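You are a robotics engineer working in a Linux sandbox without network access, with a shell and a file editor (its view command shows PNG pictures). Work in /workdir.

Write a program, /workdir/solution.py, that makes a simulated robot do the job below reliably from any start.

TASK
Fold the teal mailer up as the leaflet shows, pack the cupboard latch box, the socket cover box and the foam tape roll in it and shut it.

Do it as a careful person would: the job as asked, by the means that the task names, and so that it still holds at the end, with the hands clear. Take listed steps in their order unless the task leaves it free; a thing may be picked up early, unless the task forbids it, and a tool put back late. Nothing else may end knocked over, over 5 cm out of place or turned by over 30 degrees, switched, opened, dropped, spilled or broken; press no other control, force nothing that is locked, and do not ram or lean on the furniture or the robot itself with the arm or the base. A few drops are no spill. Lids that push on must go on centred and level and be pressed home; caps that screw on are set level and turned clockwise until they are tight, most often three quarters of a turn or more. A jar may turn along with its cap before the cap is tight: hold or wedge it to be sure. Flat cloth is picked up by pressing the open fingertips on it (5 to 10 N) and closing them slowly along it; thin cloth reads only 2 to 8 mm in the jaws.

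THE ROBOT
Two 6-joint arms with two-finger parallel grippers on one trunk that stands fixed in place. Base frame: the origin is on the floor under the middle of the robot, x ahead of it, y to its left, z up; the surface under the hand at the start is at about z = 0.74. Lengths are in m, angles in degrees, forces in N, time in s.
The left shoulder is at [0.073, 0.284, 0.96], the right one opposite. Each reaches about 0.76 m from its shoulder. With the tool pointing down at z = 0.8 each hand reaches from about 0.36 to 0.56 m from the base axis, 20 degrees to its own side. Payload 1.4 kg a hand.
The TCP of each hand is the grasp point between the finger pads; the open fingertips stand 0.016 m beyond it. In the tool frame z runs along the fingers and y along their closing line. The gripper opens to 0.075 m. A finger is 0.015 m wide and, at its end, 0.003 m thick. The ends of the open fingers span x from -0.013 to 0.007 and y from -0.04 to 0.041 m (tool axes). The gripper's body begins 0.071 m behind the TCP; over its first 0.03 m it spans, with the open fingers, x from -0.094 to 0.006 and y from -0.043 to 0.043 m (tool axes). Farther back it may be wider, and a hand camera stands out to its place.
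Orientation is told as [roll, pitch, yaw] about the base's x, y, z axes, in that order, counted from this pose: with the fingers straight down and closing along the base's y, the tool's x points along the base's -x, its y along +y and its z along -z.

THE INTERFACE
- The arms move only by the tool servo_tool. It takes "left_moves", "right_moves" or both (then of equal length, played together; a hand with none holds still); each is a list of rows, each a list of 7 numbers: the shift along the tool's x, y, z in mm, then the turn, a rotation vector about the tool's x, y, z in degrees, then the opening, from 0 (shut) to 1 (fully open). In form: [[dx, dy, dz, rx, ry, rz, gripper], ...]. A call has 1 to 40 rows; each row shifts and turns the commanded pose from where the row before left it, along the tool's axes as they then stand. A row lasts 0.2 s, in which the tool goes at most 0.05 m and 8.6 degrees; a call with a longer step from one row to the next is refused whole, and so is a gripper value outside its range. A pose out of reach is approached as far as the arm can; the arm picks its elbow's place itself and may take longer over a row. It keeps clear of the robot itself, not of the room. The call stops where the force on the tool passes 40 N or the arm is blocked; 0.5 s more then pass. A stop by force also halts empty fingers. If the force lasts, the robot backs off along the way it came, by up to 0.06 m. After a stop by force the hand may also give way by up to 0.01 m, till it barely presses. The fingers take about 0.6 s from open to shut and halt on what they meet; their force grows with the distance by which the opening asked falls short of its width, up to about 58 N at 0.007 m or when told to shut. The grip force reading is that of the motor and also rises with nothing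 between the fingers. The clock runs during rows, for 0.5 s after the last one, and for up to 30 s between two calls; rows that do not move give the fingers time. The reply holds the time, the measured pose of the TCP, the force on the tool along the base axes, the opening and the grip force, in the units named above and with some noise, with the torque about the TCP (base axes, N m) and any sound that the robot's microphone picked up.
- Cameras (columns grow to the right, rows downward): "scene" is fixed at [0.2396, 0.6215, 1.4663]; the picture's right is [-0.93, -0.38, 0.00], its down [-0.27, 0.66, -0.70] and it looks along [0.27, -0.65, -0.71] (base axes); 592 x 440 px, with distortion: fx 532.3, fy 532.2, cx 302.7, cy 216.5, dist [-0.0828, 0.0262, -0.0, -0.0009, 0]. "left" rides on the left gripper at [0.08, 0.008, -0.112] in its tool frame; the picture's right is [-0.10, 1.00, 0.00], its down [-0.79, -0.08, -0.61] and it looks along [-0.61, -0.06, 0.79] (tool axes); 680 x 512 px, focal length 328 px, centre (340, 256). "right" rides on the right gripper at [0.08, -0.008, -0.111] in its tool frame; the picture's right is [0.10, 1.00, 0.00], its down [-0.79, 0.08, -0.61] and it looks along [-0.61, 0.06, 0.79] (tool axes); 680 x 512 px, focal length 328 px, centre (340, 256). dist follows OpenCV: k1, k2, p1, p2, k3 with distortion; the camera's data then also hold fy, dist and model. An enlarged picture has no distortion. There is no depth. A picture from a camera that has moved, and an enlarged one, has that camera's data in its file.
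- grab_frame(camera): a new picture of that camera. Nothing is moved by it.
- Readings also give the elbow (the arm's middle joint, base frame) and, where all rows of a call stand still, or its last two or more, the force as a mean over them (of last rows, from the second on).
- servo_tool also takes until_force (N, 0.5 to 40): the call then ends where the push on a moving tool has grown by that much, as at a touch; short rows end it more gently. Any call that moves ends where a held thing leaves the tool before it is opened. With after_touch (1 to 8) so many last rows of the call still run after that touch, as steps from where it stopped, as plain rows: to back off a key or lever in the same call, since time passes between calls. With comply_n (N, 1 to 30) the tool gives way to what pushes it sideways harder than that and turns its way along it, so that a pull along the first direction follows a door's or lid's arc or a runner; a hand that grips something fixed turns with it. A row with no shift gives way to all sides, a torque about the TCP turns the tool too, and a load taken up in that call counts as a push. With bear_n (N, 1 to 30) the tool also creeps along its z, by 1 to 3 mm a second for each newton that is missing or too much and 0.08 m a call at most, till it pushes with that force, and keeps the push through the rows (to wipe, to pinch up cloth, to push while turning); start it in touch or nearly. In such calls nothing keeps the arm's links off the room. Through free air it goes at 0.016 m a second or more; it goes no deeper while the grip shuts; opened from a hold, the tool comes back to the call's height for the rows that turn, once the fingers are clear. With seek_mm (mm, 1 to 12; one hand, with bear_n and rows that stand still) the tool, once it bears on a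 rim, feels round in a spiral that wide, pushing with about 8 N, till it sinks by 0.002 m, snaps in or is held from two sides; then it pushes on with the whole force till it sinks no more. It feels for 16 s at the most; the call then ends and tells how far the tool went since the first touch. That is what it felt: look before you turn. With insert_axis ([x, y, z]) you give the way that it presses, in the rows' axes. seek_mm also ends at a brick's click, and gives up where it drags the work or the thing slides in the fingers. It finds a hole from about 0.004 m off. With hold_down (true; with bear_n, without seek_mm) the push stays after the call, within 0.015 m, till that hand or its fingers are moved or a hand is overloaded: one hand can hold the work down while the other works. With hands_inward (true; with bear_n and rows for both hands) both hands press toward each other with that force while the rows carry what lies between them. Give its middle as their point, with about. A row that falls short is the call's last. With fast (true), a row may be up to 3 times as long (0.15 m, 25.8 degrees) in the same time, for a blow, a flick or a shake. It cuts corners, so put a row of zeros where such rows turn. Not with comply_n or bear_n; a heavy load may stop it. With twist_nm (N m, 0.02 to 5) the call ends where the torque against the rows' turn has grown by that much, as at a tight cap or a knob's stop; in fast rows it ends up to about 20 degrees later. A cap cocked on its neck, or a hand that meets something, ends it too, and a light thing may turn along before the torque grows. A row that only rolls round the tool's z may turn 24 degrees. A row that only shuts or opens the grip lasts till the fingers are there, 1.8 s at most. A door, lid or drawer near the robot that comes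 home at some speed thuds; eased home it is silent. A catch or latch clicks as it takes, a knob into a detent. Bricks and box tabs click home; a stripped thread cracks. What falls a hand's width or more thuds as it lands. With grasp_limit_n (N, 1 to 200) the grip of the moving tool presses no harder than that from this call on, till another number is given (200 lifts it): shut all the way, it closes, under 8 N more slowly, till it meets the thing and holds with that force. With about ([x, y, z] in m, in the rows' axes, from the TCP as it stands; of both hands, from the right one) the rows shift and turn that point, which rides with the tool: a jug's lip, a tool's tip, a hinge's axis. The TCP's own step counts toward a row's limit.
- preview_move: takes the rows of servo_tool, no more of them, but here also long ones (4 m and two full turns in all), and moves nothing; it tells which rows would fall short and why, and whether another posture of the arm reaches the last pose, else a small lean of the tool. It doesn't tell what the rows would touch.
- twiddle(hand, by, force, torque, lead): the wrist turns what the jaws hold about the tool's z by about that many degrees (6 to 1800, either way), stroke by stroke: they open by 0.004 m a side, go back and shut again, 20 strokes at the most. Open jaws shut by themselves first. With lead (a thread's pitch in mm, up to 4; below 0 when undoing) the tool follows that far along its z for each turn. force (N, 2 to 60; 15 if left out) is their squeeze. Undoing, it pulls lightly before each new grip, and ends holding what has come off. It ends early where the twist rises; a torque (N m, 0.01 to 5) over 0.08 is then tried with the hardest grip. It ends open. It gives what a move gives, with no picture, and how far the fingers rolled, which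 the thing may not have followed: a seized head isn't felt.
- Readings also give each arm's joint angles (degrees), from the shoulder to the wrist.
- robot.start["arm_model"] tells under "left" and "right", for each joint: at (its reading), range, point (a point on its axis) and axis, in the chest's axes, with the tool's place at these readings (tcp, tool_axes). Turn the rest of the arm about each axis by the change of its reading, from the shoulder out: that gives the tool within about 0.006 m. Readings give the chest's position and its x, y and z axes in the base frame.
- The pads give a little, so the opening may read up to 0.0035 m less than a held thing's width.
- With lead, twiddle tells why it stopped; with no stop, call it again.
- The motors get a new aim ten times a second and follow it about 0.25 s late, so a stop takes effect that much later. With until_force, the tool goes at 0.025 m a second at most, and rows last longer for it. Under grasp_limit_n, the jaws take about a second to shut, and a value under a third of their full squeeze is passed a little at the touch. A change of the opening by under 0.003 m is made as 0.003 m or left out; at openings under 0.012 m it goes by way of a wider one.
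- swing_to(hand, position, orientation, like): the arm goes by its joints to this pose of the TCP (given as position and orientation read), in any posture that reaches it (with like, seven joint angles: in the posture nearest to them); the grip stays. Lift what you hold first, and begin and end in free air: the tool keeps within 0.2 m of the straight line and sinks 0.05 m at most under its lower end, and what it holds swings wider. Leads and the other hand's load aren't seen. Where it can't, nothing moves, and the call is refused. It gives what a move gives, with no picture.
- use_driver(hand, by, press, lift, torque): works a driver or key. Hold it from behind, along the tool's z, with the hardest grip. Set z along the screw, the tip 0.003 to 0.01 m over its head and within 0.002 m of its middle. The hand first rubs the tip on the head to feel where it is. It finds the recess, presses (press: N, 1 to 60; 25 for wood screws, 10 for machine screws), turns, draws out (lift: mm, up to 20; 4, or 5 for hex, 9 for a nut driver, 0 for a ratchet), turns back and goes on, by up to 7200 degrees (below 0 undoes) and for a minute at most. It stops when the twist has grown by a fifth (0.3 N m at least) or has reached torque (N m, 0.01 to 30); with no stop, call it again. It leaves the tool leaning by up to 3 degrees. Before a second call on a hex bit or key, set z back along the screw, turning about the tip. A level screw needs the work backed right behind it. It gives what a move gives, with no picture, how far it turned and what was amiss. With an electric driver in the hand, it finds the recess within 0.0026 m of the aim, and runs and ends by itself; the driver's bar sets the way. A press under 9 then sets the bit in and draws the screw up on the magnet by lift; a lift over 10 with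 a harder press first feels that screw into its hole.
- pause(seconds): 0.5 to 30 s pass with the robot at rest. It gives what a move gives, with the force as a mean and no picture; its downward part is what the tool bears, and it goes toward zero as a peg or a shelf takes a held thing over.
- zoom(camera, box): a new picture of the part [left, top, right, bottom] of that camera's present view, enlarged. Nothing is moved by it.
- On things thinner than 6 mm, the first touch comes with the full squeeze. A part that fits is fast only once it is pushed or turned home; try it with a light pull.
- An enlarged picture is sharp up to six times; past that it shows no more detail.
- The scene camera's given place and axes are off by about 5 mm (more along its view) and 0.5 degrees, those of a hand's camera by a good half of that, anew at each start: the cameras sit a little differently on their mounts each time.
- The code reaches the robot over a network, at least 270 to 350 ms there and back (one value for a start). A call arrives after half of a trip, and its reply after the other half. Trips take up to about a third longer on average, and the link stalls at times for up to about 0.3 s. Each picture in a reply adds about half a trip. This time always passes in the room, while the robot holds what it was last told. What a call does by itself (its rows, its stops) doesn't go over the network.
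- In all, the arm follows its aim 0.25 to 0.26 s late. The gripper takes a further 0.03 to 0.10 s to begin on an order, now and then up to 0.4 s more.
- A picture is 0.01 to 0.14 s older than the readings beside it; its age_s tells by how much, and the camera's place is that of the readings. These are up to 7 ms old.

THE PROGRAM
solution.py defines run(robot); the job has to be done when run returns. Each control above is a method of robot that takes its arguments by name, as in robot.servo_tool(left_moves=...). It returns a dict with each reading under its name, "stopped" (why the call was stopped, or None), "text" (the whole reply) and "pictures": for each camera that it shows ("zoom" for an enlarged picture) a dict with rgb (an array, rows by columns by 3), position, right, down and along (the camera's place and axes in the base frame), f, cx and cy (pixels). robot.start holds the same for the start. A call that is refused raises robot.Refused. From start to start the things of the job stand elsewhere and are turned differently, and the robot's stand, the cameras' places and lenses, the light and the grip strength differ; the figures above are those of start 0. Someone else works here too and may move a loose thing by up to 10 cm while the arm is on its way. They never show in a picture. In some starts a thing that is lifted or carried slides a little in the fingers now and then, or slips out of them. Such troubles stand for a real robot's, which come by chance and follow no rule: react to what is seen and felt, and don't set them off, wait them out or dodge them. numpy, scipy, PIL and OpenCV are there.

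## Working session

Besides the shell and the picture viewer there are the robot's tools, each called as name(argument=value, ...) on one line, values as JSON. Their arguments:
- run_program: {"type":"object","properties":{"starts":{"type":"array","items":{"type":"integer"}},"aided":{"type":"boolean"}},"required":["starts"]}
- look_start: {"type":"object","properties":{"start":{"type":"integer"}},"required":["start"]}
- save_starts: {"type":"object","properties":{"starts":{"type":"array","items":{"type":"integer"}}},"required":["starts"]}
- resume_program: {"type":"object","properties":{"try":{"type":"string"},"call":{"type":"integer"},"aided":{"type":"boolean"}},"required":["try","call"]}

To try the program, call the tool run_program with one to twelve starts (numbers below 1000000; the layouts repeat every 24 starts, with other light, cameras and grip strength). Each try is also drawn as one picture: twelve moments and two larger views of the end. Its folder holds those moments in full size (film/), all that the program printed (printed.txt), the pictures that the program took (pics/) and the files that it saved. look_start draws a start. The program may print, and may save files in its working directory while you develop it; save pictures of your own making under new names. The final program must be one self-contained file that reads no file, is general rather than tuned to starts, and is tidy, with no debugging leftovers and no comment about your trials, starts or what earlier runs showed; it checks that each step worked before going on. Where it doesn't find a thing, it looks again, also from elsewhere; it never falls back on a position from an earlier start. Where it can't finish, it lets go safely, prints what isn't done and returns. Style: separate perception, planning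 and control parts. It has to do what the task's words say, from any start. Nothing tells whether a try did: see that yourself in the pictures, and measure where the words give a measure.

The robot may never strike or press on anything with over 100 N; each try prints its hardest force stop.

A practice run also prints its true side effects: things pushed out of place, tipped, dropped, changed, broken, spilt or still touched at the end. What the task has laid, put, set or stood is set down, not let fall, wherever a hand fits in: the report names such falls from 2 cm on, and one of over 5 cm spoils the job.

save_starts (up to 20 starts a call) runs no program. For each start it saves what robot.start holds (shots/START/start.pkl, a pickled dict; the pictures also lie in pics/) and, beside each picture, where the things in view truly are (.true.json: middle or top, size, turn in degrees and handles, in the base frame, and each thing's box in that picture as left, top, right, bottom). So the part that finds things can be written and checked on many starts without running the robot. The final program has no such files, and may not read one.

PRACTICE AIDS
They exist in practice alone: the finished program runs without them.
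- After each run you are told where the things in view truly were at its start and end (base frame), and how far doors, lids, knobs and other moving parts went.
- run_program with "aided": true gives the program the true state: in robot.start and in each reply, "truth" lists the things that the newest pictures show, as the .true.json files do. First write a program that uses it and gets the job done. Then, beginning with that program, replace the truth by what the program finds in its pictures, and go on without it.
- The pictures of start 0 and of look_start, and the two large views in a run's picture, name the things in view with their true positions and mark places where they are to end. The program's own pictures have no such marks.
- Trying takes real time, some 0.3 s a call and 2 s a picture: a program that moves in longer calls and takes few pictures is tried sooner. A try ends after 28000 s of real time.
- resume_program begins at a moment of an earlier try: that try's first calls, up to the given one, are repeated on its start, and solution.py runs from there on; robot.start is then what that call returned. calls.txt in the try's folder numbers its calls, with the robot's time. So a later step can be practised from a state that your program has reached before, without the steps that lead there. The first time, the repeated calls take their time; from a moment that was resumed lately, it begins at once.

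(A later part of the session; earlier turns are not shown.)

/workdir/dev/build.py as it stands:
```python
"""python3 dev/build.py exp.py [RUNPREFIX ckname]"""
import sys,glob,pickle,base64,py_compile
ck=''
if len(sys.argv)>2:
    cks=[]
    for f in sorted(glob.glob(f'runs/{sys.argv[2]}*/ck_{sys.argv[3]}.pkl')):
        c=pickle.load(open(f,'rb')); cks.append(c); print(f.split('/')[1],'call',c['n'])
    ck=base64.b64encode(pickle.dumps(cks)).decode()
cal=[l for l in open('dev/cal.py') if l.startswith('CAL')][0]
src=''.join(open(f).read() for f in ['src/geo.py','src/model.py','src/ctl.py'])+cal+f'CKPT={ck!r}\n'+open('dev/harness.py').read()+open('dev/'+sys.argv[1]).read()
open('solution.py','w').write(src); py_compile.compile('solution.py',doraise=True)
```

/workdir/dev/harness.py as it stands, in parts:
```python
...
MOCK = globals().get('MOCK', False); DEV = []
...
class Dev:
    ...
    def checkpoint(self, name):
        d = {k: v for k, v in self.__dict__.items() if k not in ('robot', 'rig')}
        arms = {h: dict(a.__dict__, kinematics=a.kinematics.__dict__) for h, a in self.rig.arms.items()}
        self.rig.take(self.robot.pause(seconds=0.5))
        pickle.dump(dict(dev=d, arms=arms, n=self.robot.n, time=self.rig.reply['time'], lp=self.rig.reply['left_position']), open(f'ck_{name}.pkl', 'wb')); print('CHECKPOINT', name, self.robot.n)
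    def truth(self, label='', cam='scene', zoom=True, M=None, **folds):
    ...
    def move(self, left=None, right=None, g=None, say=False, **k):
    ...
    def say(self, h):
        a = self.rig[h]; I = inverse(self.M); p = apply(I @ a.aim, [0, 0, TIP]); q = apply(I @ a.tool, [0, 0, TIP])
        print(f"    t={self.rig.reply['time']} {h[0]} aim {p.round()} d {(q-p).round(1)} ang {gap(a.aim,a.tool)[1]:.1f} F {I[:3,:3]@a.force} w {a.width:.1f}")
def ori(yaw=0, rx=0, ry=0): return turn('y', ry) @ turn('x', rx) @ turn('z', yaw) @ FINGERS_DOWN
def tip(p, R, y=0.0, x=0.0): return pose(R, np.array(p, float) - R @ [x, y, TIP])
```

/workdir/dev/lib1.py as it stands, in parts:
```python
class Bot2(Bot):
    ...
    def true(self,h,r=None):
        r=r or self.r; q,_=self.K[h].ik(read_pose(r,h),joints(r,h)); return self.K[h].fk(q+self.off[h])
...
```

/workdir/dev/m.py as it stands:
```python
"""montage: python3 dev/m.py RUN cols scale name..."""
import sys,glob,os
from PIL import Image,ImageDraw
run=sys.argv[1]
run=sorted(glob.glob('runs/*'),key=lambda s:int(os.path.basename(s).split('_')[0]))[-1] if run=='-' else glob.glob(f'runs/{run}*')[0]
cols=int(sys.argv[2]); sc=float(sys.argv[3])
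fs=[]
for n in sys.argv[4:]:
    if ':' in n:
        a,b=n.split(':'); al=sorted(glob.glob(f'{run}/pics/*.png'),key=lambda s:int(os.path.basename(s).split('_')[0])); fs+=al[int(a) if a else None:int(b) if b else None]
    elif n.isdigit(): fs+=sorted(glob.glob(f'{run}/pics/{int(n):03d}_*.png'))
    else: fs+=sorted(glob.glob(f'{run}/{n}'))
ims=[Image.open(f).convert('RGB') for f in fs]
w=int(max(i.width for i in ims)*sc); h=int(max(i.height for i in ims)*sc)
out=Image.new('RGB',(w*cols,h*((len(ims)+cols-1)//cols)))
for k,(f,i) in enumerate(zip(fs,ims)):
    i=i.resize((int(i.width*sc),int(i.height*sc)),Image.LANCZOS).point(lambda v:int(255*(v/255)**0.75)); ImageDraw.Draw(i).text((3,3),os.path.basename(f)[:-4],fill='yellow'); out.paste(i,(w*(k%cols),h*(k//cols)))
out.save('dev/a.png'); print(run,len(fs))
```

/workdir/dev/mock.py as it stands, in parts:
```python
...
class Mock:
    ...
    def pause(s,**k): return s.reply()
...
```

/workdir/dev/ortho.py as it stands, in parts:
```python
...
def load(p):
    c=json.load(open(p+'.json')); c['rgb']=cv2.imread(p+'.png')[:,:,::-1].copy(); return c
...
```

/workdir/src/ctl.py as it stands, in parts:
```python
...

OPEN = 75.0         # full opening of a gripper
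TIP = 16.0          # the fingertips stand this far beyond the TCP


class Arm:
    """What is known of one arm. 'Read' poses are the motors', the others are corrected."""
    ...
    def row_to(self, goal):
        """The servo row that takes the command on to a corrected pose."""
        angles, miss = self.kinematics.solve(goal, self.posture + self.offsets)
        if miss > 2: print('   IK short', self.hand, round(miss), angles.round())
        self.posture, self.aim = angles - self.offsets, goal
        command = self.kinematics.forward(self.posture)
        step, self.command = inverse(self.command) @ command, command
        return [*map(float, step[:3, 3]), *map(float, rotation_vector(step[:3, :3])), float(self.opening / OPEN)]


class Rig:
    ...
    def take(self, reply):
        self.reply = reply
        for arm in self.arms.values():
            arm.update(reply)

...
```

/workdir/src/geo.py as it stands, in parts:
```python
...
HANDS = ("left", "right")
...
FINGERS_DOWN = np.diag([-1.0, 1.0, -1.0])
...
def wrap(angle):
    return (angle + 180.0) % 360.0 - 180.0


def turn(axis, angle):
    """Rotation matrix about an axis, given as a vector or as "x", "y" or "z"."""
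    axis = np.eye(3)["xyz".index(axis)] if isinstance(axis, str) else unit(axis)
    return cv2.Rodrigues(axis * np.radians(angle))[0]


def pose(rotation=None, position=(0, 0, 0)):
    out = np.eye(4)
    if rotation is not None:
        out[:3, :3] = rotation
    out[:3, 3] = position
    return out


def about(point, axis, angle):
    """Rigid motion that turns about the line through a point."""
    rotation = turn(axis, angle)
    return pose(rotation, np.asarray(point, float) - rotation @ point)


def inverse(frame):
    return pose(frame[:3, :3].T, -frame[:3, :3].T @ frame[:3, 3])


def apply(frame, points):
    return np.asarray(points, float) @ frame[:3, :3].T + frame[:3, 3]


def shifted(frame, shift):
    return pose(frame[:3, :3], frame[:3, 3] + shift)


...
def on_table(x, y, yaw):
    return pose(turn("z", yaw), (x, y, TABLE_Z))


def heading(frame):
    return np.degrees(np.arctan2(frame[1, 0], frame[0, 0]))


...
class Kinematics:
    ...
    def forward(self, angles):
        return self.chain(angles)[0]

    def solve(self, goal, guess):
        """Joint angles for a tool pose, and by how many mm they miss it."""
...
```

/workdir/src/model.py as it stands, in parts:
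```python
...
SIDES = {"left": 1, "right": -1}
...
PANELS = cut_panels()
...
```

run_program(starts=[10], aided=true)

```text
start 10: the program ran to its end; ended at 77 s after 36 calls; force stops 0; side effects: kit mailer is still touched; picture: runs/018_start10/film.png
truly, at the start (base frame, m): teal mailer middle [0.379, -0.05, 0.741], turned -86.0 degrees; cupboard latch box middle [0.507, 0.376, 0.749], turned -176.0 degrees; teal mailer inside top [0.382, -0.049, 0.743], turned -86.0 degrees; socket cover box middle [0.301, -0.363, 0.748], turned 26.0 degrees; foam tape roll middle [0.462, -0.394, 0.748], turned 134.0 degrees; teal mailer left front ear middle [0.281, 0.057, 0.741], turned to -0.0 degrees (shut 90.0, open 0.0); teal mailer right inner wall middle [0.394, -0.258, 0.741], turned to 0.0 degrees (shut 90.0, open 0.0); teal mailer right wall top middle [0.391, -0.219, 0.741], turned to 0.0 degrees (shut 90.0, open 0.0); teal mailer front wall middle [0.289, -0.056, 0.741], turned to -0.0 degrees (shut 90.0, open 0.0); teal mailer right outer wall middle [0.388, -0.179, 0.741], turned to -0.0 degrees (shut 90.0, open 0.0); teal mailer left outer wall middle [0.369, 0.08, 0.741], turned to -0.0 degrees (shut 90.0, open 0.0); teal mailer right front ear middle [0.298, -0.17, 0.741], turned to -0.0 degrees (shut 90.0, open 0.0); teal mailer left wall top middle [0.366, 0.12, 0.741], turned to 0.0 degrees (shut 90.0, open 0.0); teal mailer left inner wall middle [0.363, 0.159, 0.741], turned to 0.0 degrees (shut 90.0, open 0.0); teal mailer right back ear middle [0.476, -0.157, 0.741], turned to 0.0 degrees (shut 90.0, open 0.0); teal mailer left back ear middle [0.459, 0.071, 0.741], turned to 0.0 degrees (shut 90.0, open 0.0)
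truly, at the end (base frame, m): teal mailer middle [0.401, -0.033, 0.741], turned -80.0 degrees; cupboard latch box middle [0.507, 0.376, 0.749], turned -176.0 degrees; teal mailer inside top [0.405, -0.032, 0.743], turned -80.0 degrees; socket cover box middle [0.301, -0.363, 0.748], turned 26.0 degrees; foam tape roll middle [0.462, -0.394, 0.748], turned 134.0 degrees; teal mailer back wall middle [0.491, -0.017, 0.741], turned to 0.0 degrees (shut 90.0, open 0.0); teal mailer left back ear middle [0.469, 0.095, 0.742], turned to 0.1 degrees (shut 90.0, open 0.0); teal mailer left outer wall middle [0.379, 0.095, 0.742], turned to 0.0 degrees (shut 90.0, open 0.0); teal mailer front wall middle [0.312, -0.049, 0.742], turned to 0.0 degrees (shut 90.0, open 0.0); teal mailer right back ear middle [0.509, -0.13, 0.742], turned to 0.0 degrees (shut 90.0, open 0.0); teal mailer lid middle [0.578, -0.002, 0.741], turned to -0.0 degrees (shut 90.0, open 0.0); teal mailer right outer wall middle [0.424, -0.161, 0.741], turned to 0.0 degrees (shut 90.0, open 0.0); teal mailer left wall top middle [0.372, 0.134, 0.742], turned to 0.0 degrees (shut 90.0, open 0.0); teal mailer left front ear middle [0.294, 0.064, 0.742], turned to 0.0 degrees (shut 90.0, open 0.0); teal mailer left lid wing middle [0.558, 0.105, 0.742], turned to 0.0 degrees (shut 90.0, open 0.0); teal mailer right front ear middle [0.333, -0.161, 0.742], turned to 0.1 degrees (shut 90.0, open 0.0)
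truly, parts that move: teal mailer left front ear turns from 90 (shut) to 0 (open) degrees: -0 at the start, -0 to -0 on the way, 0 at the end; teal mailer right inner wall turns from 90 (shut) to 0 (open) degrees: 0 at the start, 0 to 0 on the way, 0 at the end; teal mailer right wall top turns from 90 (shut) to 0 (open) degrees: 0 at the start, 0 to 0 on the way, 0 at the end; teal mailer front wall turns from 90 (shut) to 0 (open) degrees: -0 at the start, -0 to -0 on the way, 0 at the end; teal mailer right outer wall turns from 90 (shut) to 0 (open) degrees: -0 at the start, -0 to -0 on the way, 0 at the end; teal mailer left outer wall turns from 90 (shut) to 0 (open) degrees: -0 at the start, -0 to 0.1 on the way, 0 at the end; teal mailer right front ear turns from 90 (shut) to 0 (open) degrees: -0 at the start, -0 to 0.1 on the way, 0.1 at the end; teal mailer left wall top turns from 90 (shut) to 0 (open) degrees: 0 at the start, 0 to 0 on the way, 0 at the end
short right 61 [ 66.  27. 159. -37. 129. 118.]
   IK short right 59 [ 70.  37. 160. -53. 135. 118.]
   IK short right 52 [ 68.  37. 160. -54. 134. 118.]
   IK short right 46 [ 66.  37. 159. -54. 133. 118.]
   IK short right 40 [ 65.  38. 158. -55. 132. 118.]
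    t=38.6 r aim [-106.   20.   15.] d [-11.2  -6.2  58.5] ang 17.4 F [ 0.1 -0.4  1.3] w 22.0
  [under] [401. -33.] 9.9  
   IK short right 40 [ 65.  37. 158. -55. 132. 118.]
   IK short right 38 [ 64.  34. 158. -52. 132. 118.]
   IK short right 36 [ 64.  31. 158. -50. 131. 118.]
   IK short right 34 [ 63.  29. 158. -47. 131. 118.]
   IK short right 30 [ 62.  26. 158. -45. 130. 118.]
    t=41.1 r aim [-92.  20.  48.] d [-9.1 -3.  55.3] ang 15.4 F [-1.6 -0.2 -6.8] w 22.0
  [arc 40] [401. -33.] 9.9  
   IK short right 30 [ 62.  26. 158. -45. 130. 118.]
   IK short right 27 [ 61.  25. 157. -44. 130. 118.]
   IK short right 25 [ 61.  24. 157. -43. 129. 118.]
   IK short right 23 [ 60.  24. 156. -43. 129. 118.]
   IK short right 20 [ 59.  23. 156. -42. 128. 118.]
    t=43.6 r aim [-77.  20.  61.] d [-5.9  0.3 56.4] ang 12.5 F [-1.2 -1.3 -2.5] w 22.0
  [arc 60] [401. -33.] 9.9  
   IK short right 20 [ 59.  23. 156. -42. 128. 118.]
   IK short right 17 [ 58.  23. 155. -41. 128. 118.]
   IK short right 15 [ 57.  22. 155. -41. 127. 118.]
   IK short right 12 [ 57.  22. 154. -41. 127. 118.]
   IK short right 10 [ 56.  22. 153. -40. 126. 118.]
    t=46.0 r aim [-58.  20.  68.] d [-4.2  5.  58.7] ang 9.9 F [-3.  -3.4  3.1] w 22.0
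  [arc 80] [401. -33.] 9.9  
   IK short right 10 [ 56.  22. 153. -40. 126. 118.]
   IK short right 6 [ 55.  23. 152. -40. 125. 118.]
   IK short right 2 [ 53.  23. 151. -40. 124. 118.]
    t=48.1 r aim [-43.  20.  68.] d [-4.7  4.1 57. ] ang 8.1 F [-2.2  1.4  4. ] w 22.0
  [arc 95] [401. -33.] 9.9  
   IK short right 2 [ 53.  23. 151. -40. 124. 118.]
    t=50.4 r aim [-33.  20.  67.] d [-3.7  5.  57.8] ang 7.4 F [ 2.8  3.8 -1.3] w 22.0
  [arc 105] [401. -33.] 9.9  
   IK short right 6 [ 55.  23. 152. -41. 125. 118.]
   IK short right 10 [ 56.  22. 153. -40. 126. 118.]
   IK short right 15 [ 58.  21. 155. -40. 127. 118.]
   IK short right 20 [ 59.  20. 156. -39. 128. 118.]
   IK short right 26 [ 61.  19. 157. -39. 129. 118.]
   IK short right 32 [ 62.  18. 158. -38. 131. 118.]
   IK short right 38 [ 64.  18. 159. -36. 132. 118.]
    t=53.6 r aim [-104.   20.   69.] d [-5.9  0.5 57.2] ang 17.0 F [0.7 4.1 0.6] w 22.0
  [off] [401. -33.] 9.9  
  [later] [401. -33.] 9.9  
CHECKPOINT front 36
```

```bash
cd /workdir; grep -v 'IK short' runs/018_start10/printed.txt | head -8; python3 - <<'E'
s=open('dev/harness.py').read()
s+='''
def need(ok, what):
    if not ok and not MOCK: raise SystemExit('FAILED: ' + what)
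'''
open('dev/harness.py','w').write(s)
s=open('src/ctl.py').read()
s=s.replace("if miss > 2: print('   IK short', self.hand, round(miss), angles.round())","if miss > 8: raise RuntimeError(f'IK short {self.hand} {miss:.0f} {angles.round()} at {goal[:3,3].round()}')")
open('src/ctl.py','w').write(s)
E
```

```text
  [] [379. -50.] 4.0  
     ~ 12.3 stopped in row 19 (right hand): the arm was blocked (hand on something outside); the commanded pose is now the measured one
STOPPED stopped in row 19 (right hand): the arm was blocked (hand on something outside); the commanded pose is now the measured one
    t=12.3 r aim [ -85. -179.    6.] d [0. 0. 0.] ang 0.0 F [ 4.9 -0.5 -2.7] w 0.0
    t=12.3 l aim [ 1. 10. -6.] d [ 4.6 -4.  12.9] ang 1.7 F [ 0.7 -0.2 -0.4] w 0.0
  [turned] [401. -33.] 9.9  
CHECKPOINT placed 7
    t=23.0 l aim [ 20.  20. -22.] d [ 4.1 -4.6 24.5] ang 1.7 F [-10.4   8.9   5.4] w 0.0
```

```bash
cd /workdir; ls runs/018_start10/film; head -12 runs/018_start10/calls.txt; python3 dev/m.py 018_start10 3 1.1 'film/0[12]*' 'pics/001*'
```

```text
00_0s.png
01_6s.png
02_12s.png
03_18s.png
04_23s.png
05_29s.png
06_35s.png
07_41s.png
08_46s.png
09_54s.png
10_75s.png
11_77s.png
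1 2.6 s servo_tool
2 6.3 s servo_tool
3 7.8 s servo_tool
4 12.3 s servo_tool
5 15.8 s servo_tool
6 16.2 s zoom
7 17.8 s pause
8 21.3 s servo_tool
9 23.0 s servo_tool
10 26.1 s servo_tool
11 27.2 s servo_tool
12 28.5 s servo_tool
runs/018_start10 2
```

View /workdir/dev/a.png

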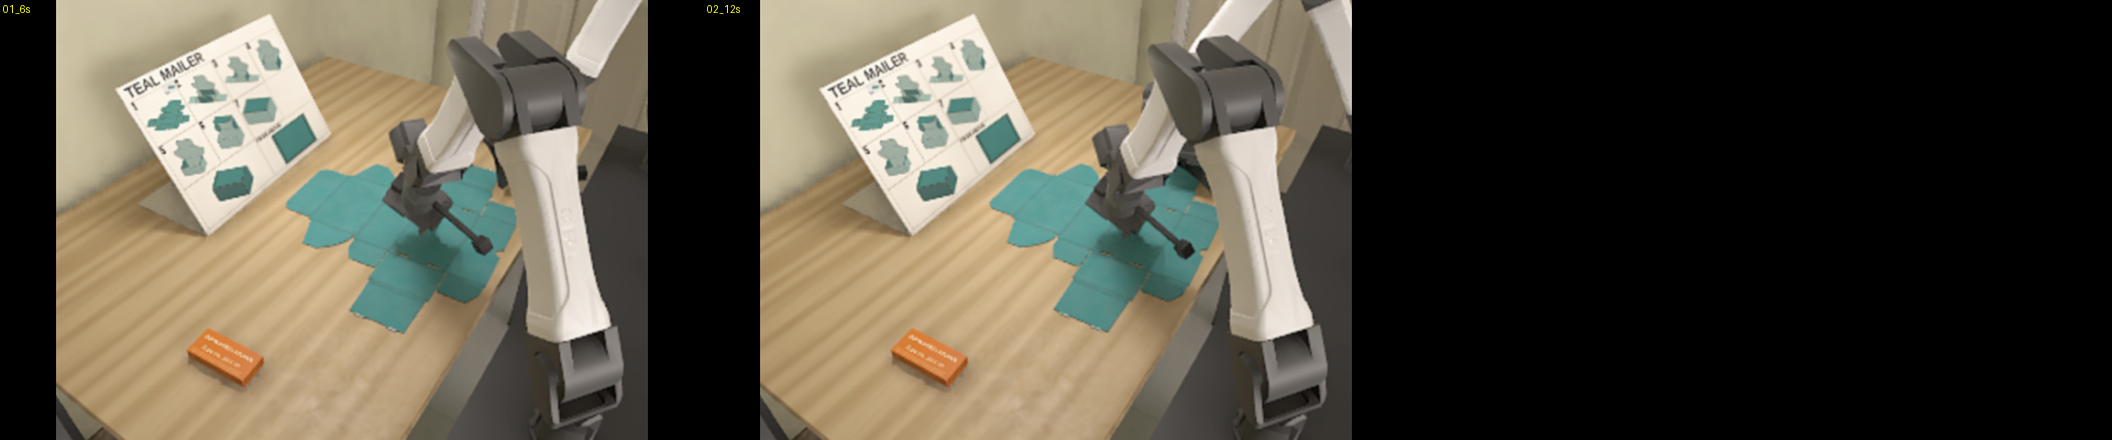

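```bash
cd /workdir; cat > dev/e2.py <<'E'
def run(robot):
    d=Dev(robot); rig=d.rig; d.M=on_table(0,0,0)
    rig.move({'left':pose(ori(),[330,330,950]),'right':pose(ori(),[330,-250,950])})
    a=rig['left']
    for name,R,g,z,dirn in (('pitch28 fwd',ori(0,-5,-28),0,-2,(1,0)),('pitch28 back',ori(0,-5,-28),0,-2,(-1,0)),('vert fwd',ori(),0,-5,(1,0)),('rx35 side',ori(0,-35,0),22,-6,(0,-1)),('rx20 side',ori(0,-20,0),22,-6,(0,-1))):
        p=np.array([360,290,0.])-40*np.array([*dirn,0]); a.opening=g; y=g/2
        d.move(left=[tip(p+[0,0,50],R,y),tip(p+[0,0,12],R,y)]); d.move(left=tip(p+[0,0,z],R,y),step=6); print(name); out=[]
        for k in range(1,7):
            ok=d.move(left=tip(p+[12*k*dirn[0],12*k*dirn[1],z],R,y),step=6)
            e=apply(a.tool,[0,y,TIP])-apply(a.aim,[0,y,TIP]); out.append(f"({e[:2]@dirn:.0f},{e[2]:.0f}|{a.force[:2]@dirn:.0f},{a.force[2]:.0f})")
            if not ok: break
        print('  ',*out)
        d.move(left=shifted(inverse(d.M)@a.aim,[0,0,50]))
E
python3 dev/build.py e2.py; python3 dev/mock.py | grep '??\|IK\|!!'
```

```text
   ?? t=3 {'lxmin': 177}
   ?? t=5 {'lxmin': 158}
   ?? t=6 {'lxmin': 158}
   ?? t=7 {'lxmin': 164}
   ?? t=9 {'lxmin': 176}
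   ?? t=23 {'lxmin': 178}
   ?? t=25 {'lxmin': 166}
   ?? t=26 {'lxmin': 166}
   ?? t=28 {'lxmin': 176}
```

run_program(starts=[10], aided=true)

```text
start 10: the program ran to its end; ended at 65 s after 46 calls; force stops 0; side effects: none; picture: runs/019_start10/film.png
truly, at the start (base frame, m): teal mailer middle [0.379, -0.05, 0.741], turned -86.0 degrees; cupboard latch box middle [0.507, 0.376, 0.749], turned -176.0 degrees; teal mailer inside top [0.382, -0.049, 0.743], turned -86.0 degrees; socket cover box middle [0.301, -0.363, 0.748], turned 26.0 degrees; foam tape roll middle [0.462, -0.394, 0.748], turned 134.0 degrees; teal mailer left front ear middle [0.281, 0.057, 0.741], turned to -0.0 degrees (shut 90.0, open 0.0); teal mailer right inner wall middle [0.394, -0.258, 0.741], turned to 0.0 degrees (shut 90.0, open 0.0); teal mailer right wall top middle [0.391, -0.219, 0.741], turned to 0.0 degrees (shut 90.0, open 0.0); teal mailer front wall middle [0.289, -0.056, 0.741], turned to -0.0 degrees (shut 90.0, open 0.0); teal mailer right outer wall middle [0.388, -0.179, 0.741], turned to -0.0 degrees (shut 90.0, open 0.0); teal mailer left outer wall middle [0.369, 0.08, 0.741], turned to -0.0 degrees (shut 90.0, open 0.0); teal mailer right front ear middle [0.298, -0.17, 0.741], turned to -0.0 degrees (shut 90.0, open 0.0); teal mailer left wall top middle [0.366, 0.12, 0.741], turned to 0.0 degrees (shut 90.0, open 0.0); teal mailer left inner wall middle [0.363, 0.159, 0.741], turned to 0.0 degrees (shut 90.0, open 0.0); teal mailer right back ear middle [0.476, -0.157, 0.741], turned to 0.0 degrees (shut 90.0, open 0.0); teal mailer left back ear middle [0.459, 0.071, 0.741], turned to 0.0 degrees (shut 90.0, open 0.0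)
truly, at the end (base frame, m): teal mailer middle [0.379, -0.05, 0.741], turned -86.0 degrees; cupboard latch box middle [0.507, 0.376, 0.749], turned -176.0 degrees; teal mailer inside top [0.382, -0.049, 0.743], turned -86.0 degrees; socket cover box middle [0.301, -0.363, 0.748], turned 26.0 degrees; foam tape roll middle [0.462, -0.394, 0.748], turned 134.0 degrees; teal mailer left inner wall middle [0.363, 0.159, 0.741], turned to 0.0 degrees (shut 90.0, open 0.0); teal mailer left wall top middle [0.366, 0.12, 0.741], turned to 0.0 degrees (shut 90.0, open 0.0); teal mailer left outer wall middle [0.369, 0.08, 0.741], turned to -0.0 degrees (shut 90.0, open 0.0); teal mailer left back ear middle [0.459, 0.071, 0.741], turned to 0.0 degrees (shut 90.0, open 0.0); teal mailer right inner wall middle [0.394, -0.258, 0.741], turned to 0.0 degrees (shut 90.0, open 0.0); teal mailer right wall top middle [0.391, -0.219, 0.741], turned to 0.0 degrees (shut 90.0, open 0.0); teal mailer left front ear middle [0.281, 0.057, 0.741], turned to -0.0 degrees (shut 90.0, open 0.0); teal mailer right front ear middle [0.298, -0.17, 0.741], turned to -0.0 degrees (shut 90.0, open 0.0); teal mailer right outer wall middle [0.388, -0.179, 0.741], turned to -0.0 degrees (shut 90.0, open 0.0); teal mailer left lid wing middle [0.549, 0.072, 0.741], turned to 0.0 degrees (shut 90.0, open 0.0); teal mailer right back ear middle [0.476, -0.157, 0.741], turned to 0.0 degrees (shut 90.0, open 0.0)
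truly, parts that move: teal mailer left front ear turns from 90 (shut) to 0 (open) degrees: -0 at the start, -0 to -0 on the way, -0 at the end; teal mailer right inner wall turns from 90 (shut) to 0 (open) degrees: 0 at the start, 0 to 0 on the way, 0 at the end; teal mailer right wall top turns from 90 (shut) to 0 (open) degrees: 0 at the start, 0 to 0 on the way, 0 at the end; teal mailer front wall turns from 90 (shut) to 0 (open) degrees: -0 at the start, -0 to -0 on the way, -0 at the end; teal mailer right outer wall turns from 90 (shut) to 0 (open) degrees: -0 at the start, -0 to -0 on the way, -0 at the end; teal mailer left outer wall turns from 90 (shut) to 0 (open) degrees: -0 at the start, -0 to -0 on the way, -0 at the end; teal mailer right front ear turns from 90 (shut) to 0 (open) degrees: -0 at the start, -0 to -0 on the way, -0 at the end; teal mailer left wall top turns from 90 (shut) to 0 (open) degrees: 0 at the start, 0 to 0 on the way, 0 at the end
  [] [379. -50.] 4.0  
pitch28 fwd
    t=10.1 l aim [356. 290.  -2.] d [-34.    1.2   1.7] ang 6.6 F [-13.9   1.4  27.9] w 0.0
    t=11.4 l aim [368. 290.  -2.] d [-45.6   1.1   1.3] ang 9.2 F [-14.6   3.2  30.4] w 0.0
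    t=12.7 l aim [380. 290.  -2.] d [-57.2   1.3   0.8] ang 11.6 F [-14.4   1.3  30.7] w 0.0
    t=14.0 l aim [392. 290.  -2.] d [-68.8   0.8   0.2] ang 14.0 F [-15.9   3.2  31.2] w 0.0
   (-11,3|-10,18) (-23,2|-12,24) (-34,2|-14,28) (-46,1|-15,30) (-57,1|-14,31) (-69,0|-16,31)
pitch28 back
   (-11,3|-4,-0) (-10,3|-4,-1) (-9,3|-3,-1) (-10,4|-4,-1) (-10,4|-3,-1) (-10,4|-4,-1)
vert fwd
   (-10,2|-5,4) (-19,3|-7,3) (-9,2|-5,4) (-11,2|-3,2) (-7,2|-3,2) (-10,2|-4,2)
rx35 side
   (-8,5|-4,2) (-10,5|-7,3) (-10,5|-1,2) (-10,5|-7,3) (-10,5|-2,4) (-9,5|-5,4)
rx20 side
   (-7,4|-3,4) (-11,4|-4,4) (-11,4|-5,6) (-12,4|-4,4) (-7,4|-2,2) (-8,4|-2,2)
```

```bash
cd /workdir; cat > dev/t.py <<'E'
exec(open('src/geo.py').read()); exec(open('src/model.py').read())
import pickle,json
F=np.zeros((600,620),np.uint8)
for n,v in PANELS.items(): cv2.fillPoly(F,[np.int32(np.array(v[3])+300)],1)
y,x=np.nonzero(F); x=x-300.;y=y-300.; print(len(x),x.mean(),y.mean(),np.hypot(x-x.mean(),y).mean(),np.sqrt(((x-x.mean())**2+y**2).mean()))
for s in range(24):
    t=json.load(open(f'shots/{s}/pics/000_scene.true.json')); t=t if isinstance(t,list) else t['things']; T={a['name']:a for a in t}
    m=T['teal mailer']; f=lambda n: [int(v*1000) for v in T[n]['centre'][:2]] if n in T else None
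    print(s,f('teal mailer'),int(wrap(m['yaw']+90)),f('cupboard latch box'),f('socket cover box'),f('foam tape roll'))
E
python3 dev/t.py
```

```text
127626 57.444760472004134 -0.4869932458903358 141.3911960163802 151.98466443394787
0 [330, -142] 6 [353, 232] [511, -332] [357, -535]
1 [464, 78] -151 [461, 419] [499, -407] [606, -219]
2 [504, 9] 118 [529, 346] [462, -471] [412, -282]
3 [455, -51] -161 [381, 282] [377, -461] [276, -324]
4 [487, 87] -61 [403, 360] [292, -254] [516, -430]
5 [453, 38] -36 [578, 307] [436, -301] [566, -317]
6 [367, -43] -7 [329, 315] [368, -390] [534, -428]
7 [429, -135] -61 [437, 241] [269, -389] [451, -472]
8 [338, -77] -23 [374, 323] [646, -380] [426, -379]
9 [438, -71] 1 [394, 411] [618, -295] [293, -255]
10 [379, -50] 4 [507, 376] [301, -363] [462, -394]
11 [332, -97] -4 [489, 179] [398, -442] [598, -276]
12 [430, -122] 9 [514, 366] [459, -463] [600, -406]
13 [295, -92] 22 [534, 312] [541, -240] [257, -365]
14 [277, -155] -16 [423, 257] [523, -365] [561, -473]
15 [385, 77] 0 [397, 430] [492, -209] [298, -207]
16 [389, 67] -15 [292, 468] [429, -329] [421, -164]
17 [455, -11] -145 [441, 298] [230, -325] [525, -406]
18 [444, -109] 53 [356, 271] [597, -399] [366, -325]
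19 [366, -61] 1 [443, 407] [634, -245] [496, -354]
20 [362, -197] 21 [358, 239] [318, -466] [447, -497]
21 [361, -27] -2 [329, 377] [497, -340] [240, -242]
22 [428, -55] 43 [392, 286] [444, -342] [332, -235]
23 [397, -20] 2 [389, 371] [255, -246] [523, -362]
```

```bash
cd /workdir; cat > src/plan.py <<'E'

# ======================================================================= planning

OPEN = 75.0         # full opening of a gripper
TIP = 16.0          # the fingertips stand this far beyond the TCP
FRICTION_CENTRE = np.array([57.0, 0.0])
FRICTION_RADIUS = 150.0
STAND_FRONT = 165.0  # the robot's own stand reaches nearly this far forward


def lean(yaw=0.0, roll=0.0, pitch=0.0):
    """Fingers down and turned by yaw; then roll > 0 points them toward +Y, pitch > 0 toward +X."""
    return turn("y", -pitch) @ turn("x", roll) @ turn("z", yaw) @ FINGERS_DOWN


def fingertip(point, rotation, across=0.0):
    """Tool pose that puts the fingertips (or the one that far across the closing line) at a point."""
    return pose(rotation, np.asarray(point, float) - rotation @ [0, across, TIP])


def posture_for(arm, goal):
    """Joint angles that reach a pose well within the limits and clear of the stand, or None."""
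    kinematics = arm.kinematics
    out = goal[:2, 3] - 150 * goal[:2, 2] - kinematics.points[0, :2]
    guess = np.array([-np.degrees(np.arctan2(out[1], out[0])), 30, 90, 55, 90, 0])
    seen = kinematics.forward(guess)[:3, :3].T @ goal[:3, 0]
    guess[5] = np.clip(-np.degrees(np.arctan2(seen[1], seen[0])), -110, 110)
    angles, miss = kinematics.solve(goal, guess)
    slack = np.minimum(angles - arm.offsets - kinematics.limits[:, 0], kinematics.limits[:, 1] - angles + arm.offsets)
    corners = apply(goal, [(95, 0, -111), (6, 45, -90), (6, -45, -90), (-94, 45, -90), (-94, -45, -90), (-44, 0, -190)])
    if miss > 0.5 or slack.min() < 3 or not 25 < angles[2] < 155 or corners[:, 0].min() < STAND_FRONT:
        return None
    return angles


def blank_distance_map():
    mask = np.full((900, 900), 255, np.uint8)
    for panel in PANELS.values():
        cv2.fillPoly(mask, [np.int32(np.array(panel[3]) + 450)], 0)
    return cv2.distanceTransform(mask, cv2.DIST_L2, 3)


BLANK_DISTANCE = blank_distance_map()


def spin(vectors, degrees):
    """Plane vectors as complex numbers, turned."""
    return vectors * np.exp(1j * np.radians(degrees))


def blank_clearance(centres, yaws, obstacles):
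    """Least distance of obstacle points from the flat blank, for many places of it (complex numbers)."""
    local = spin(obstacles - centres[..., None], -yaws[..., None])
    columns, rows = (np.clip(part + 450, 0, 899).astype(int) for part in (local.real, local.imag))
    return BLANK_DISTANCE[rows, columns].min(-1)


def push_menu():
    """Pushes on the blank's edges: point, inward normal, and the pole and angle of the turn that follows."""
    spots = [(-126.5 + 1j * y, 1) for y in (30, 60, 82)] + [(298 + 1j * y, -1) for y in (5, 42)]
    spots += [(x + 1j * y, -1j) for x, y in ((-90, 141), (85, 141), (2, 244), (188, 146), (260, 77.5))]
    spots += [(s * x + 1j * y, -s) for s in (1, -1) for x, y in ((51, 190), (49, 226))]
    spots += [(np.conj(point), np.conj(normal)) for point, normal in spots]
    centre, menu = complex(*FRICTION_CENTRE), []
    for point, normal in spots:
        for slant in (-18, 0, 18):
            force = spin(normal, slant)
            rate = (np.conj(point - centre) * force).imag / FRICTION_RADIUS ** 2 + 1e-7
            pole = centre + 1j * force / rate
            for length in (20, 40, 65, 95, 130, 170, 220):
                if length < 100 or abs(rate) > 0.003:
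                    menu.append((point, normal, pole, np.degrees(np.sign(rate) * length / abs(point - pole))))
    point, normal, pole, angle = np.array(menu).T
    return point, normal, pole, angle.real


PUSHES = push_menu()


def push_poses(hand, arm, place, index):
    """Tool poses for one push of the menu, from above the run-up to its end; None if out of reach."""
    point, normal, pole, angle = (column[index] for column in PUSHES)
    stages = [place @ about((pole.real, pole.imag, 0), "z", a) for a in np.linspace(0, angle, 7)]
    facing = np.degrees(np.angle(normal)) + 180
    for slant in (0, 45, -45, 90, -90):
        rotation = lean(facing + slant)
        poses = [stage @ fingertip((p.real, p.imag, z), rotation)
                 for stage, p, z in [(stages[0], point - 22 * normal, 40), (stages[0], point - 22 * normal, 0)]
                 + [(stage, point - 4 * normal, 0) for stage in stages]]
        if all(posture_for(arm, poses[k]) is not None for k in (-1, 0, 5)):
            return poses
    return None


def plan_push(arms, place, cost_of, table_edge, obstacles):
    """First push (hand, tool poses, expected place) of a short series that lowers cost_of(centres, yaws) the most."""
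    point, normal, pole, angle = PUSHES
    shoulders = {hand: complex(*arm.kinematics.points[0, :2]) for hand, arm in arms.items()}

    def expand(centres, yaws):
        centres, yaws = centres[:, None], yaws[:, None]
        poles, usable, price = centres + spin(pole, yaws), dict.fromkeys(shoulders, True), 0.0
        for share in (0.0, 0.5, 1.0):
            now, yaw = poles + spin(centres - poles, share * angle), yaws + share * angle
            finger = now + spin(point, yaw)
            way = 1j * np.sign(angle) * (finger - poles) / np.abs(finger - poles)
            for hand, shoulder in shoulders.items():
                out = finger - shoulder
                # a fingertip that slides straight away from its shoulder digs into the table
                usable[hand] &= (np.abs(np.abs(out) - 355) < 115) & ((way * np.conj(out)).real < 0.8 * np.abs(out))
                usable[hand] &= (finger.real > max(215, table_edge + 25)) & (finger.imag * SIDES[hand] > -130)
            if share:
                price += np.maximum(0, 25 - blank_clearance(now, yaw, obstacles)) * 2
                price += np.maximum(0, max(table_edge + 55, 300) - (now + spin(complex(*FRICTION_CENTRE), yaw)).real) * 3
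        price += 8 + np.where(usable["left"] | usable["right"], 0, 1e4)
        return now, yaw, price, usable

    centres, yaws, paid, usable = (part[0] if isinstance(part, np.ndarray) else part for part in
                                   expand(np.array([complex(*place[:2, 3])]), np.array([heading(place)])))
    first = np.arange(len(paid))
    best = paid + cost_of(centres, yaws)
    for _ in range(3):
        keep = np.argsort(paid + cost_of(centres, yaws))
        keep = keep[np.sort(np.unique(np.round(centres[keep] / 12) + 1e3 * np.round(yaws[keep] / 6), return_index=True)[1])][:90]
        centres, yaws, price, _ = expand(centres[keep], yaws[keep])
        paid, first = (paid[keep, None] + price).ravel(), np.repeat(first[keep], len(angle))
        centres, yaws = centres.ravel(), yaws.ravel()
        np.minimum.at(best, first, paid + cost_of(centres, yaws))
    for index in np.argsort(best)[:40]:
        for hand in sorted(arms, key=lambda hand: abs(complex(*apply(place, (point[index].real, point[index].imag, 0))[:2]) - shoulders[hand])):
            poses = push_poses(hand, arms[hand], place, index) if usable[hand][0, index] else None
            if poses:
                return hand, poses, place @ about((pole[index].real, pole[index].imag, 0), "z", angle[index])
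    return None

E
python3 - <<'E'
s=open('/workdir/src/ctl.py').read()
s=s.replace("""OPEN = 75.0         # full opening of a gripper
TIP = 16.0          # the fingertips stand this far beyond the TCP


""","""
""")
s+='''    def travel(self, goals):
        """Swing by the joints to poses (hand: pose) in free air."""
        ends = {hand: posture_for(self[hand], goal) for hand, goal in goals.items()}
        if any(angles is None for angles in ends.values()): raise RuntimeError(f'travel: out of reach {[(h,g[:3,3].round()) for h,g in goals.items() if ends[h] is None]}')
        starts = {hand: self[hand].posture + self[hand].offsets for hand in goals}
        count = int(max(np.abs(ends[hand] - starts[hand]).max() for hand in goals) / 6) + 1
        return self.move({hand: [self[hand].kinematics.forward(angles) for angles in
                                 np.linspace(starts[hand], ends[hand], count + 1)[1:]] for hand in goals}, step=45)

'''
open('/workdir/src/ctl.py','w').write(s)
s=open('/workdir/dev/build.py').read().replace("'src/model.py',","'src/model.py','src/plan.py',")
open('/workdir/dev/build.py','w').write(s)
E
cat > dev/t.py <<'E'
for f in ('geo','model','plan','ctl'): exec(open(f'src/{f}.py').read())
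import pickle,json,time
EDGE=[170,290,330,240,220,280,220,190,200,210,210,220,330,140,160,190,170,170,300,220,210,220,220,270]
LEAF=[730,770,800,690,750,780,770,690,720,740,730,760,860,680,690,680,650,640,780,700,770,720,730,720]
for s in range(24):
    st=pickle.load(open(f'shots/{s}/start.pkl','rb')); arms={h:Arm(st,h) for h in HANDS}
    t=json.load(open(f'shots/{s}/pics/000_scene.true.json')); t=t if isinstance(t,list) else t['things']; m={a['name']:a for a in t}['teal mailer']
    M=on_table(m['centre'][0]*1000,m['centre'][1]*1000,wrap(m['yaw']+90)); obst=LEAF[s]+1j*np.linspace(-250,200,16)
    def cost(c,y):
        return np.minimum(*[np.maximum(0,np.abs(c.real-max(385,EDGE[s]+85))-25)+np.maximum(0,np.abs(c.imag+k*50)-35)+3*np.maximum(0,np.abs(wrap(y-k*100))-12) for k in(1,-1)])
    out=[]; t0=time.time()
    for k in range(8):
        if cost(np.array(complex(*M[:2,3])),np.array(heading(M)))<5: break
        r=plan_push(arms,M,cost,EDGE[s],obst)
        if r is None: out.append('NONE'); break
        M=r[2]; out.append(f"{r[0][0]}{M[0,3]:.0f},{M[1,3]:.0f},{heading(M):.0f}")
    print(s,m['centre'][:2],m['yaw']+90,*out,f'{time.time()-t0:.1f}s')
E
python3 dev/t.py
```

```text
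0 [0.33, -0.142] 6.0 r290,-213,37 r332,-175,65 r386,-33,97 0.7s
1 [0.464, 0.078] 209.0 l469,52,-145 l454,54,-139 l365,19,-110 0.6s
2 [0.504, 0.009] 118.0 r446,55,96 l441,-28,103 0.4s
3 [0.455, -0.051] 199.0 r449,46,-157 l457,-15,-144 l430,-15,-132 l363,-46,-110 r377,35,-101 1.1s
4 [0.487, 0.087] -61.0 l482,152,-92 l449,66,-86 r430,147,-93 l395,59,-93 0.8s
5 [0.453, 0.038] -36.0 r450,101,-60 l470,8,-60 r470,35,-72 r466,142,-105 l411,63,-86 r409,77,-89 1.2s
6 [0.367, -0.043] -7.0 l433,-45,-21 r421,41,-59 l445,130,-100 l401,46,-100 0.8s
7 [0.429, -0.135] -61.0 r428,-146,-58 r447,-115,-48 r428,-52,-80 r412,34,-96 0.8s
8 [0.338, -0.077] -23.0 r423,-109,-42 r432,-28,-73 r409,77,-96 0.7s
9 [0.438, -0.071] 1.0 r395,5,-38 r374,35,-55 r338,136,-88 l369,69,-110 0.9s
10 [0.379, -0.05] 4.0 r403,-168,44 r447,-89,49 r428,-171,89 r400,-80,89 0.9s
11 [0.332, -0.097] -4.0 r356,-16,14 r409,-28,30 l378,-67,54 l340,-167,88 r373,-82,94 1.1s
12 [0.43, -0.122] 9.0 r441,-38,14 l459,-93,21 l436,-126,39 r486,-51,44 r528,31,38 l516,-8,55 l544,-85,87 l556,-167,112 2.1s
13 [0.295, -0.092] 22.0 r272,15,46 l328,67,57 l385,108,71 l360,-28,101 0.8s
14 [0.277, -0.155] -16.0 r328,-177,-38 r353,-115,-41 r394,-27,-45 r377,5,-62 l414,78,-94 1.2s
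15 [0.385, 0.077] 0.0 r332,167,-41 l326,183,-48 l351,151,-64 l402,45,-88 0.9s
16 [0.389, 0.067] -15.0 r361,168,-56 l387,82,-61 r362,161,-86 l369,72,-93 0.8s
17 [0.455, -0.011] 215.0 r435,18,-148 l372,-6,-118 l337,-62,-104 r341,-43,-98 r352,51,-97 l361,14,-100 1.3s
18 [0.444, -0.109] 53.0 r426,-84,47 r418,-71,44 r411,-57,41 l419,-76,42 r411,-69,38 r421,-52,37 l415,-58,40 r434,-24,38 1.6s
19 [0.366, -0.061] 1.0 r334,-19,-22 l388,-15,-38 r376,23,-56 r341,125,-89 l372,57,-111 1.1s
20 [0.362, -0.197] 21.0 l427,-135,-18 r405,-33,-59 r376,70,-92 0.7s
21 [0.361, -0.027] -2.0 r388,54,3 l387,1,20 r444,-106,60 r437,-170,91 r406,-81,91 1.1s
22 [0.428, -0.055] 43.0 l406,-100,67 l392,-145,81 r408,-80,95 0.6s
23 [0.397, -0.02] 2.0 l395,-100,22 l379,-143,40 r428,-68,45 l419,-81,52 r451,4,57 l452,-6,61 l452,-23,68 l437,-105,94 1.7s
```

```bash
cd /workdir; cat > dev/common.py <<'E'
def arc(r, a0, a1, n=None):
    """points (u, z): u measured outward from the hinge"""
    n = n or max(2, int(abs(a1-a0)/8)+1)
    return [(r*np.cos(a), 1.5+r*np.sin(a)) for a in np.radians(np.linspace(a0, a1, n))]
HOME={'left':pose(ori(),[345,300,930]),'right':pose(ori(),[345,-300,930])}
def trav(d,**P): return d.rig.travel({h:d.M@p for h,p in P.items()})
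def where(d,h,y=0): return apply(inverse(d.M)@d.rig[h].tool,[0,y,TIP])
E
sed -i "s/open('dev\/harness.py').read()+/open('dev\/harness.py').read()+open('dev\/common.py').read()+/" dev/build.py
cat > dev/e1.py <<'E'
def run(robot):
    d=Dev(robot); rig=d.rig
    for h in HANDS: rig[h].opening=0
    rig.travel(HOME)
    obst=np.r_[730+1j*np.linspace(-250,200,16),[complex(*d.things[n]['centre'][:2])*1000+25*np.exp(1j*a) for n in ('cupboard latch box','socket cover box','foam tape roll') for a in range(6)]]
    cost=lambda c,y: np.maximum(0,np.abs(c.real-385)-25)+np.maximum(0,np.abs(c.imag+50)-35)+3*np.maximum(0,np.abs(wrap(y-100))-12)
    last=None
    for k in range(8):
        if cost(np.array(complex(*d.M[:2,3])),np.array(heading(d.M)))<10: break
        h,P,E=plan_push(rig.arms,d.M,cost,210,obst)
        if last and last!=h: rig.travel({last:HOME[last]})
        last=h
        rig.travel({h:shifted(P[0],[0,0,30])}); rig.move({h:[P[0],shifted(P[1],[0,0,10])]}); rig.move({h:[shifted(p,[0,0,-1]) for p in P[1:]]},step=10); d.say(h)
        rig.move({h:shifted(P[-1],[0,0,70])}); print(h,'expect',E[:2,3].round(),round(heading(E))); d.truth('push',M=E)
    rig.travel(HOME)
    d.checkpoint('placed')
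    H=ori(-90,-15,25)
    trav(d,left=tip([20,20,80],H))
    d.move(left=[tip([20,20,15],H)],g=0)
    d.move(left=tip([20,20,-22],H),step=10,say=True)
    g=22; R=ori(-90,0,-25); F=lambda x,z,R=R: tip([x,20,z],R,y=-g/2); rig['right'].opening=g
    trav(d,right=F(-138,60)); d.move(right=[F(-138,15)],g=g)
    d.move(right=[F(-136,-5),F(-106,-5)],step=6,say=True)
    d.move(right=F(-106,28),step=8,say=True); d.truth('lifted',front=25)
    d.move(right=F(-135,28),step=10); d.truth('released'); need(d.folds['front']>8,'lift')
    R2=ori(-90,0,-55)
    d.move(right=[F(-135,6,R2),F(-112,6,R2)],step=10); d.truth('under')
    a0=5
    for a in (40,60,80,95,105):
        d.move(right=[F(-54-u,z,R2) for u,z in arc(58,a0,a)],step=10,say=True); d.truth(f'arc {a}',front=a); a0=a
    d.move(right=F(-110,60,R2),step=10); d.truth('off')
    rig.take(d.robot.pause(seconds=20)); d.truth('later')
    d.checkpoint('front')
E
python3 dev/build.py e1.py; python3 dev/mock.py | grep -v 'snap\|^    t='
```

```text
  [] [379. -50.] 4.0  
   ?? t=14 {'rxmin': 181}
right expect [ 403. -168.] 44
right expect [447. -89.] 49
   ?? t=38 {'rxmin': 151}
   ?? t=40 {'rxmin': 151}
right expect [ 428. -171.] 89
   ?? t=45 {'rxmin': 161}
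right expect [403. -84.] 94
CHECKPOINT placed 19
   ?? t=60 {'lbodyz': -3}
CHECKPOINT front 36
```

run_program(starts=[10], aided=true)

```text
start 10: the program crashed; ended at 109 s after 45 calls; force stops 0; side effects: kit mailer is still touched; picture: runs/020_start10/film.png
truly, at the start (base frame, m): teal mailer middle [0.379, -0.05, 0.741], turned -86.0 degrees; cupboard latch box middle [0.507, 0.376, 0.749], turned -176.0 degrees; teal mailer inside top [0.382, -0.049, 0.743], turned -86.0 degrees; socket cover box middle [0.301, -0.363, 0.748], turned 26.0 degrees; foam tape roll middle [0.462, -0.394, 0.748], turned 134.0 degrees; teal mailer left front ear middle [0.281, 0.057, 0.741], turned to -0.0 degrees (shut 90.0, open 0.0); teal mailer right inner wall middle [0.394, -0.258, 0.741], turned to 0.0 degrees (shut 90.0, open 0.0); teal mailer right wall top middle [0.391, -0.219, 0.741], turned to 0.0 degrees (shut 90.0, open 0.0); teal mailer front wall middle [0.289, -0.056, 0.741], turned to -0.0 degrees (shut 90.0, open 0.0); teal mailer right outer wall middle [0.388, -0.179, 0.741], turned to -0.0 degrees (shut 90.0, open 0.0); teal mailer left outer wall middle [0.369, 0.08, 0.741], turned to -0.0 degrees (shut 90.0, open 0.0); teal mailer right front ear middle [0.298, -0.17, 0.741], turned to -0.0 degrees (shut 90.0, open 0.0); teal mailer left wall top middle [0.366, 0.12, 0.741], turned to 0.0 degrees (shut 90.0, open 0.0); teal mailer left inner wall middle [0.363, 0.159, 0.741], turned to 0.0 degrees (shut 90.0, open 0.0); teal mailer right back ear middle [0.476, -0.157, 0.741], turned to 0.0 degrees (shut 90.0, open 0.0); teal mailer left back ear middle [0.459, 0.071, 0.741], turned to 0.0 degrees (shut 90.0, open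 0.0)
truly, at the end (base frame, m): teal mailer middle [0.424, -0.026, 0.741], turned 4.0 degrees; cupboard latch box middle [0.507, 0.376, 0.749], turned -176.0 degrees; teal mailer inside top [0.423, -0.022, 0.743], turned 4.0 degrees; foam tape roll middle [0.462, -0.395, 0.748], turned 133.0 degrees; teal mailer front wall middle [0.429, -0.116, 0.742], turned to 0.2 degrees (shut 90.0, open 0.0); teal mailer back wall middle [0.418, 0.064, 0.741], turned to 0.0 degrees (shut 90.0, open 0.0); teal mailer left front ear middle [0.316, -0.122, 0.742], turned to 0.0 degrees (shut 90.0, open 0.0); teal mailer left back ear middle [0.304, 0.056, 0.742], turned to 0.0 degrees (shut 90.0, open 0.0); teal mailer left outer wall middle [0.294, -0.034, 0.741], turned to 0.0 degrees (shut 90.0, open 0.0); teal mailer right back ear middle [0.532, 0.07, 0.742], turned to 0.0 degrees (shut 90.0, open 0.0); teal mailer right front ear middle [0.543, -0.108, 0.742], turned to 0.0 degrees (shut 90.0, open 0.0); teal mailer right outer wall middle [0.553, -0.018, 0.742], turned to 0.0 degrees (shut 90.0, open 0.0); teal mailer lid middle [0.412, 0.153, 0.741], turned to -0.0 degrees (shut 90.0, open 0.0); teal mailer left wall top middle [0.254, -0.037, 0.742], turned to -0.0 degrees (shut 90.0, open 0.0); teal mailer left lid wing middle [0.304, 0.146, 0.742], turned to 0.0 degrees (shut 90.0, open 0.0); teal mailer right wall top middle [0.593, -0.015, 0.742], turned to 0.0 degrees (shut 90.0, open 0.0)
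truly, parts that move: teal mailer left front ear turns from 90 (shut) to 0 (open) degrees: -0 at the start, -0 to -0 on the way, 0 at the end; teal mailer right inner wall turns from 90 (shut) to 0 (open) degrees: 0 at the start, 0 to 0 on the way, 0 at the end; teal mailer right wall top turns from 90 (shut) to 0 (open) degrees: 0 at the start, 0 to 0 on the way, 0 at the end; teal mailer front wall turns from 90 (shut) to 0 (open) degrees: -0 at the start, -0 to 0.2 on the way, 0.2 at the end; teal mailer right outer wall turns from 90 (shut) to 0 (open) degrees: -0 at the start, -0 to -0 on the way, 0 at the end; teal mailer left outer wall turns from 90 (shut) to 0 (open) degrees: -0 at the start, -0 to 0.1 on the way, 0 at the end; teal mailer right front ear turns from 90 (shut) to 0 (open) degrees: -0 at the start, -0 to -0 on the way, 0 at the end; teal mailer left wall top turns from 90 (shut) to 0 (open) degrees: 0 at the start, 0 to 0 on the way, -0 at the end
  [] [379. -50.] 4.0  
    t=14.7 r aim [-146.  -65.   -1.] d [2.3 8.3 0.9] ang 1.2 F [0.5 3.8 0.1] w 0.0
right expect [ 403. -168.] 44
  [push] [ 405. -135.] 28.5  
    t=31.2 l aim [-75. 212.  -1.] d [ 3.6 -0.8  1.1] ang 0.6 F [0.2 0.2 0.3] w 0.0
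left expect [ 381. -168.] 51
  [push] [ 386. -175.] 49.6  
    t=46.4 r aim [-37. -66.  -1.] d [-1.8 -2.6  2.4] ang 0.5 F [ 2.6 -2.7 -1.3] w 0.0
right expect [421. -92.] 55
  [push] [ 428. -107.] 58.4  
    t=60.1 r aim [-74. 178.  -1.] d [12.9  1.6  1.4] ang 2.2 F [4.4 0.3 1. ] w 0.0
right expect [ 418. -156.] 82
  [push] [ 424. -157.] 79.7  
    t=74.3 r aim [-37. -66.  -1.] d [-1.2 -1.6  1.8] ang 0.6 F [-0.3 -2.  -0.3] w 0.0
right expect [413. -68.] 85
  [push] [430. -75.] 91.1  
    t=84.2 r aim [-69. -40.  -1.] d [-4.1 -1.9  1.1] ang 1.2 F [-1.4  3.7  0.8] w 0.0
right expect [409. -14.] 91
  [push] [417. -17.] 93.3  
CHECKPOINT placed 35
    t=97.9 l aim [ 20.  20. -22.] d [ -9.4 -10.4  24.7] ang 3.2 F [4.  4.2 9.1] w 0.0
    t=103.8 r aim [-96.  20.  -0.] d [-26.8  -3.4   4.9] ang 4.3 F [-9.6  0.2  6.4] w 22.5
    t=105.8 r aim [-96.  20.  33.] d [-3.5  1.5 -5.3] ang 1.4 F [-0.9  5.6 -1.9] w 22.0
  [lifted] [424. -26.] 93.5  
  [released] [424. -26.] 93.5  
FAILED: lift
```

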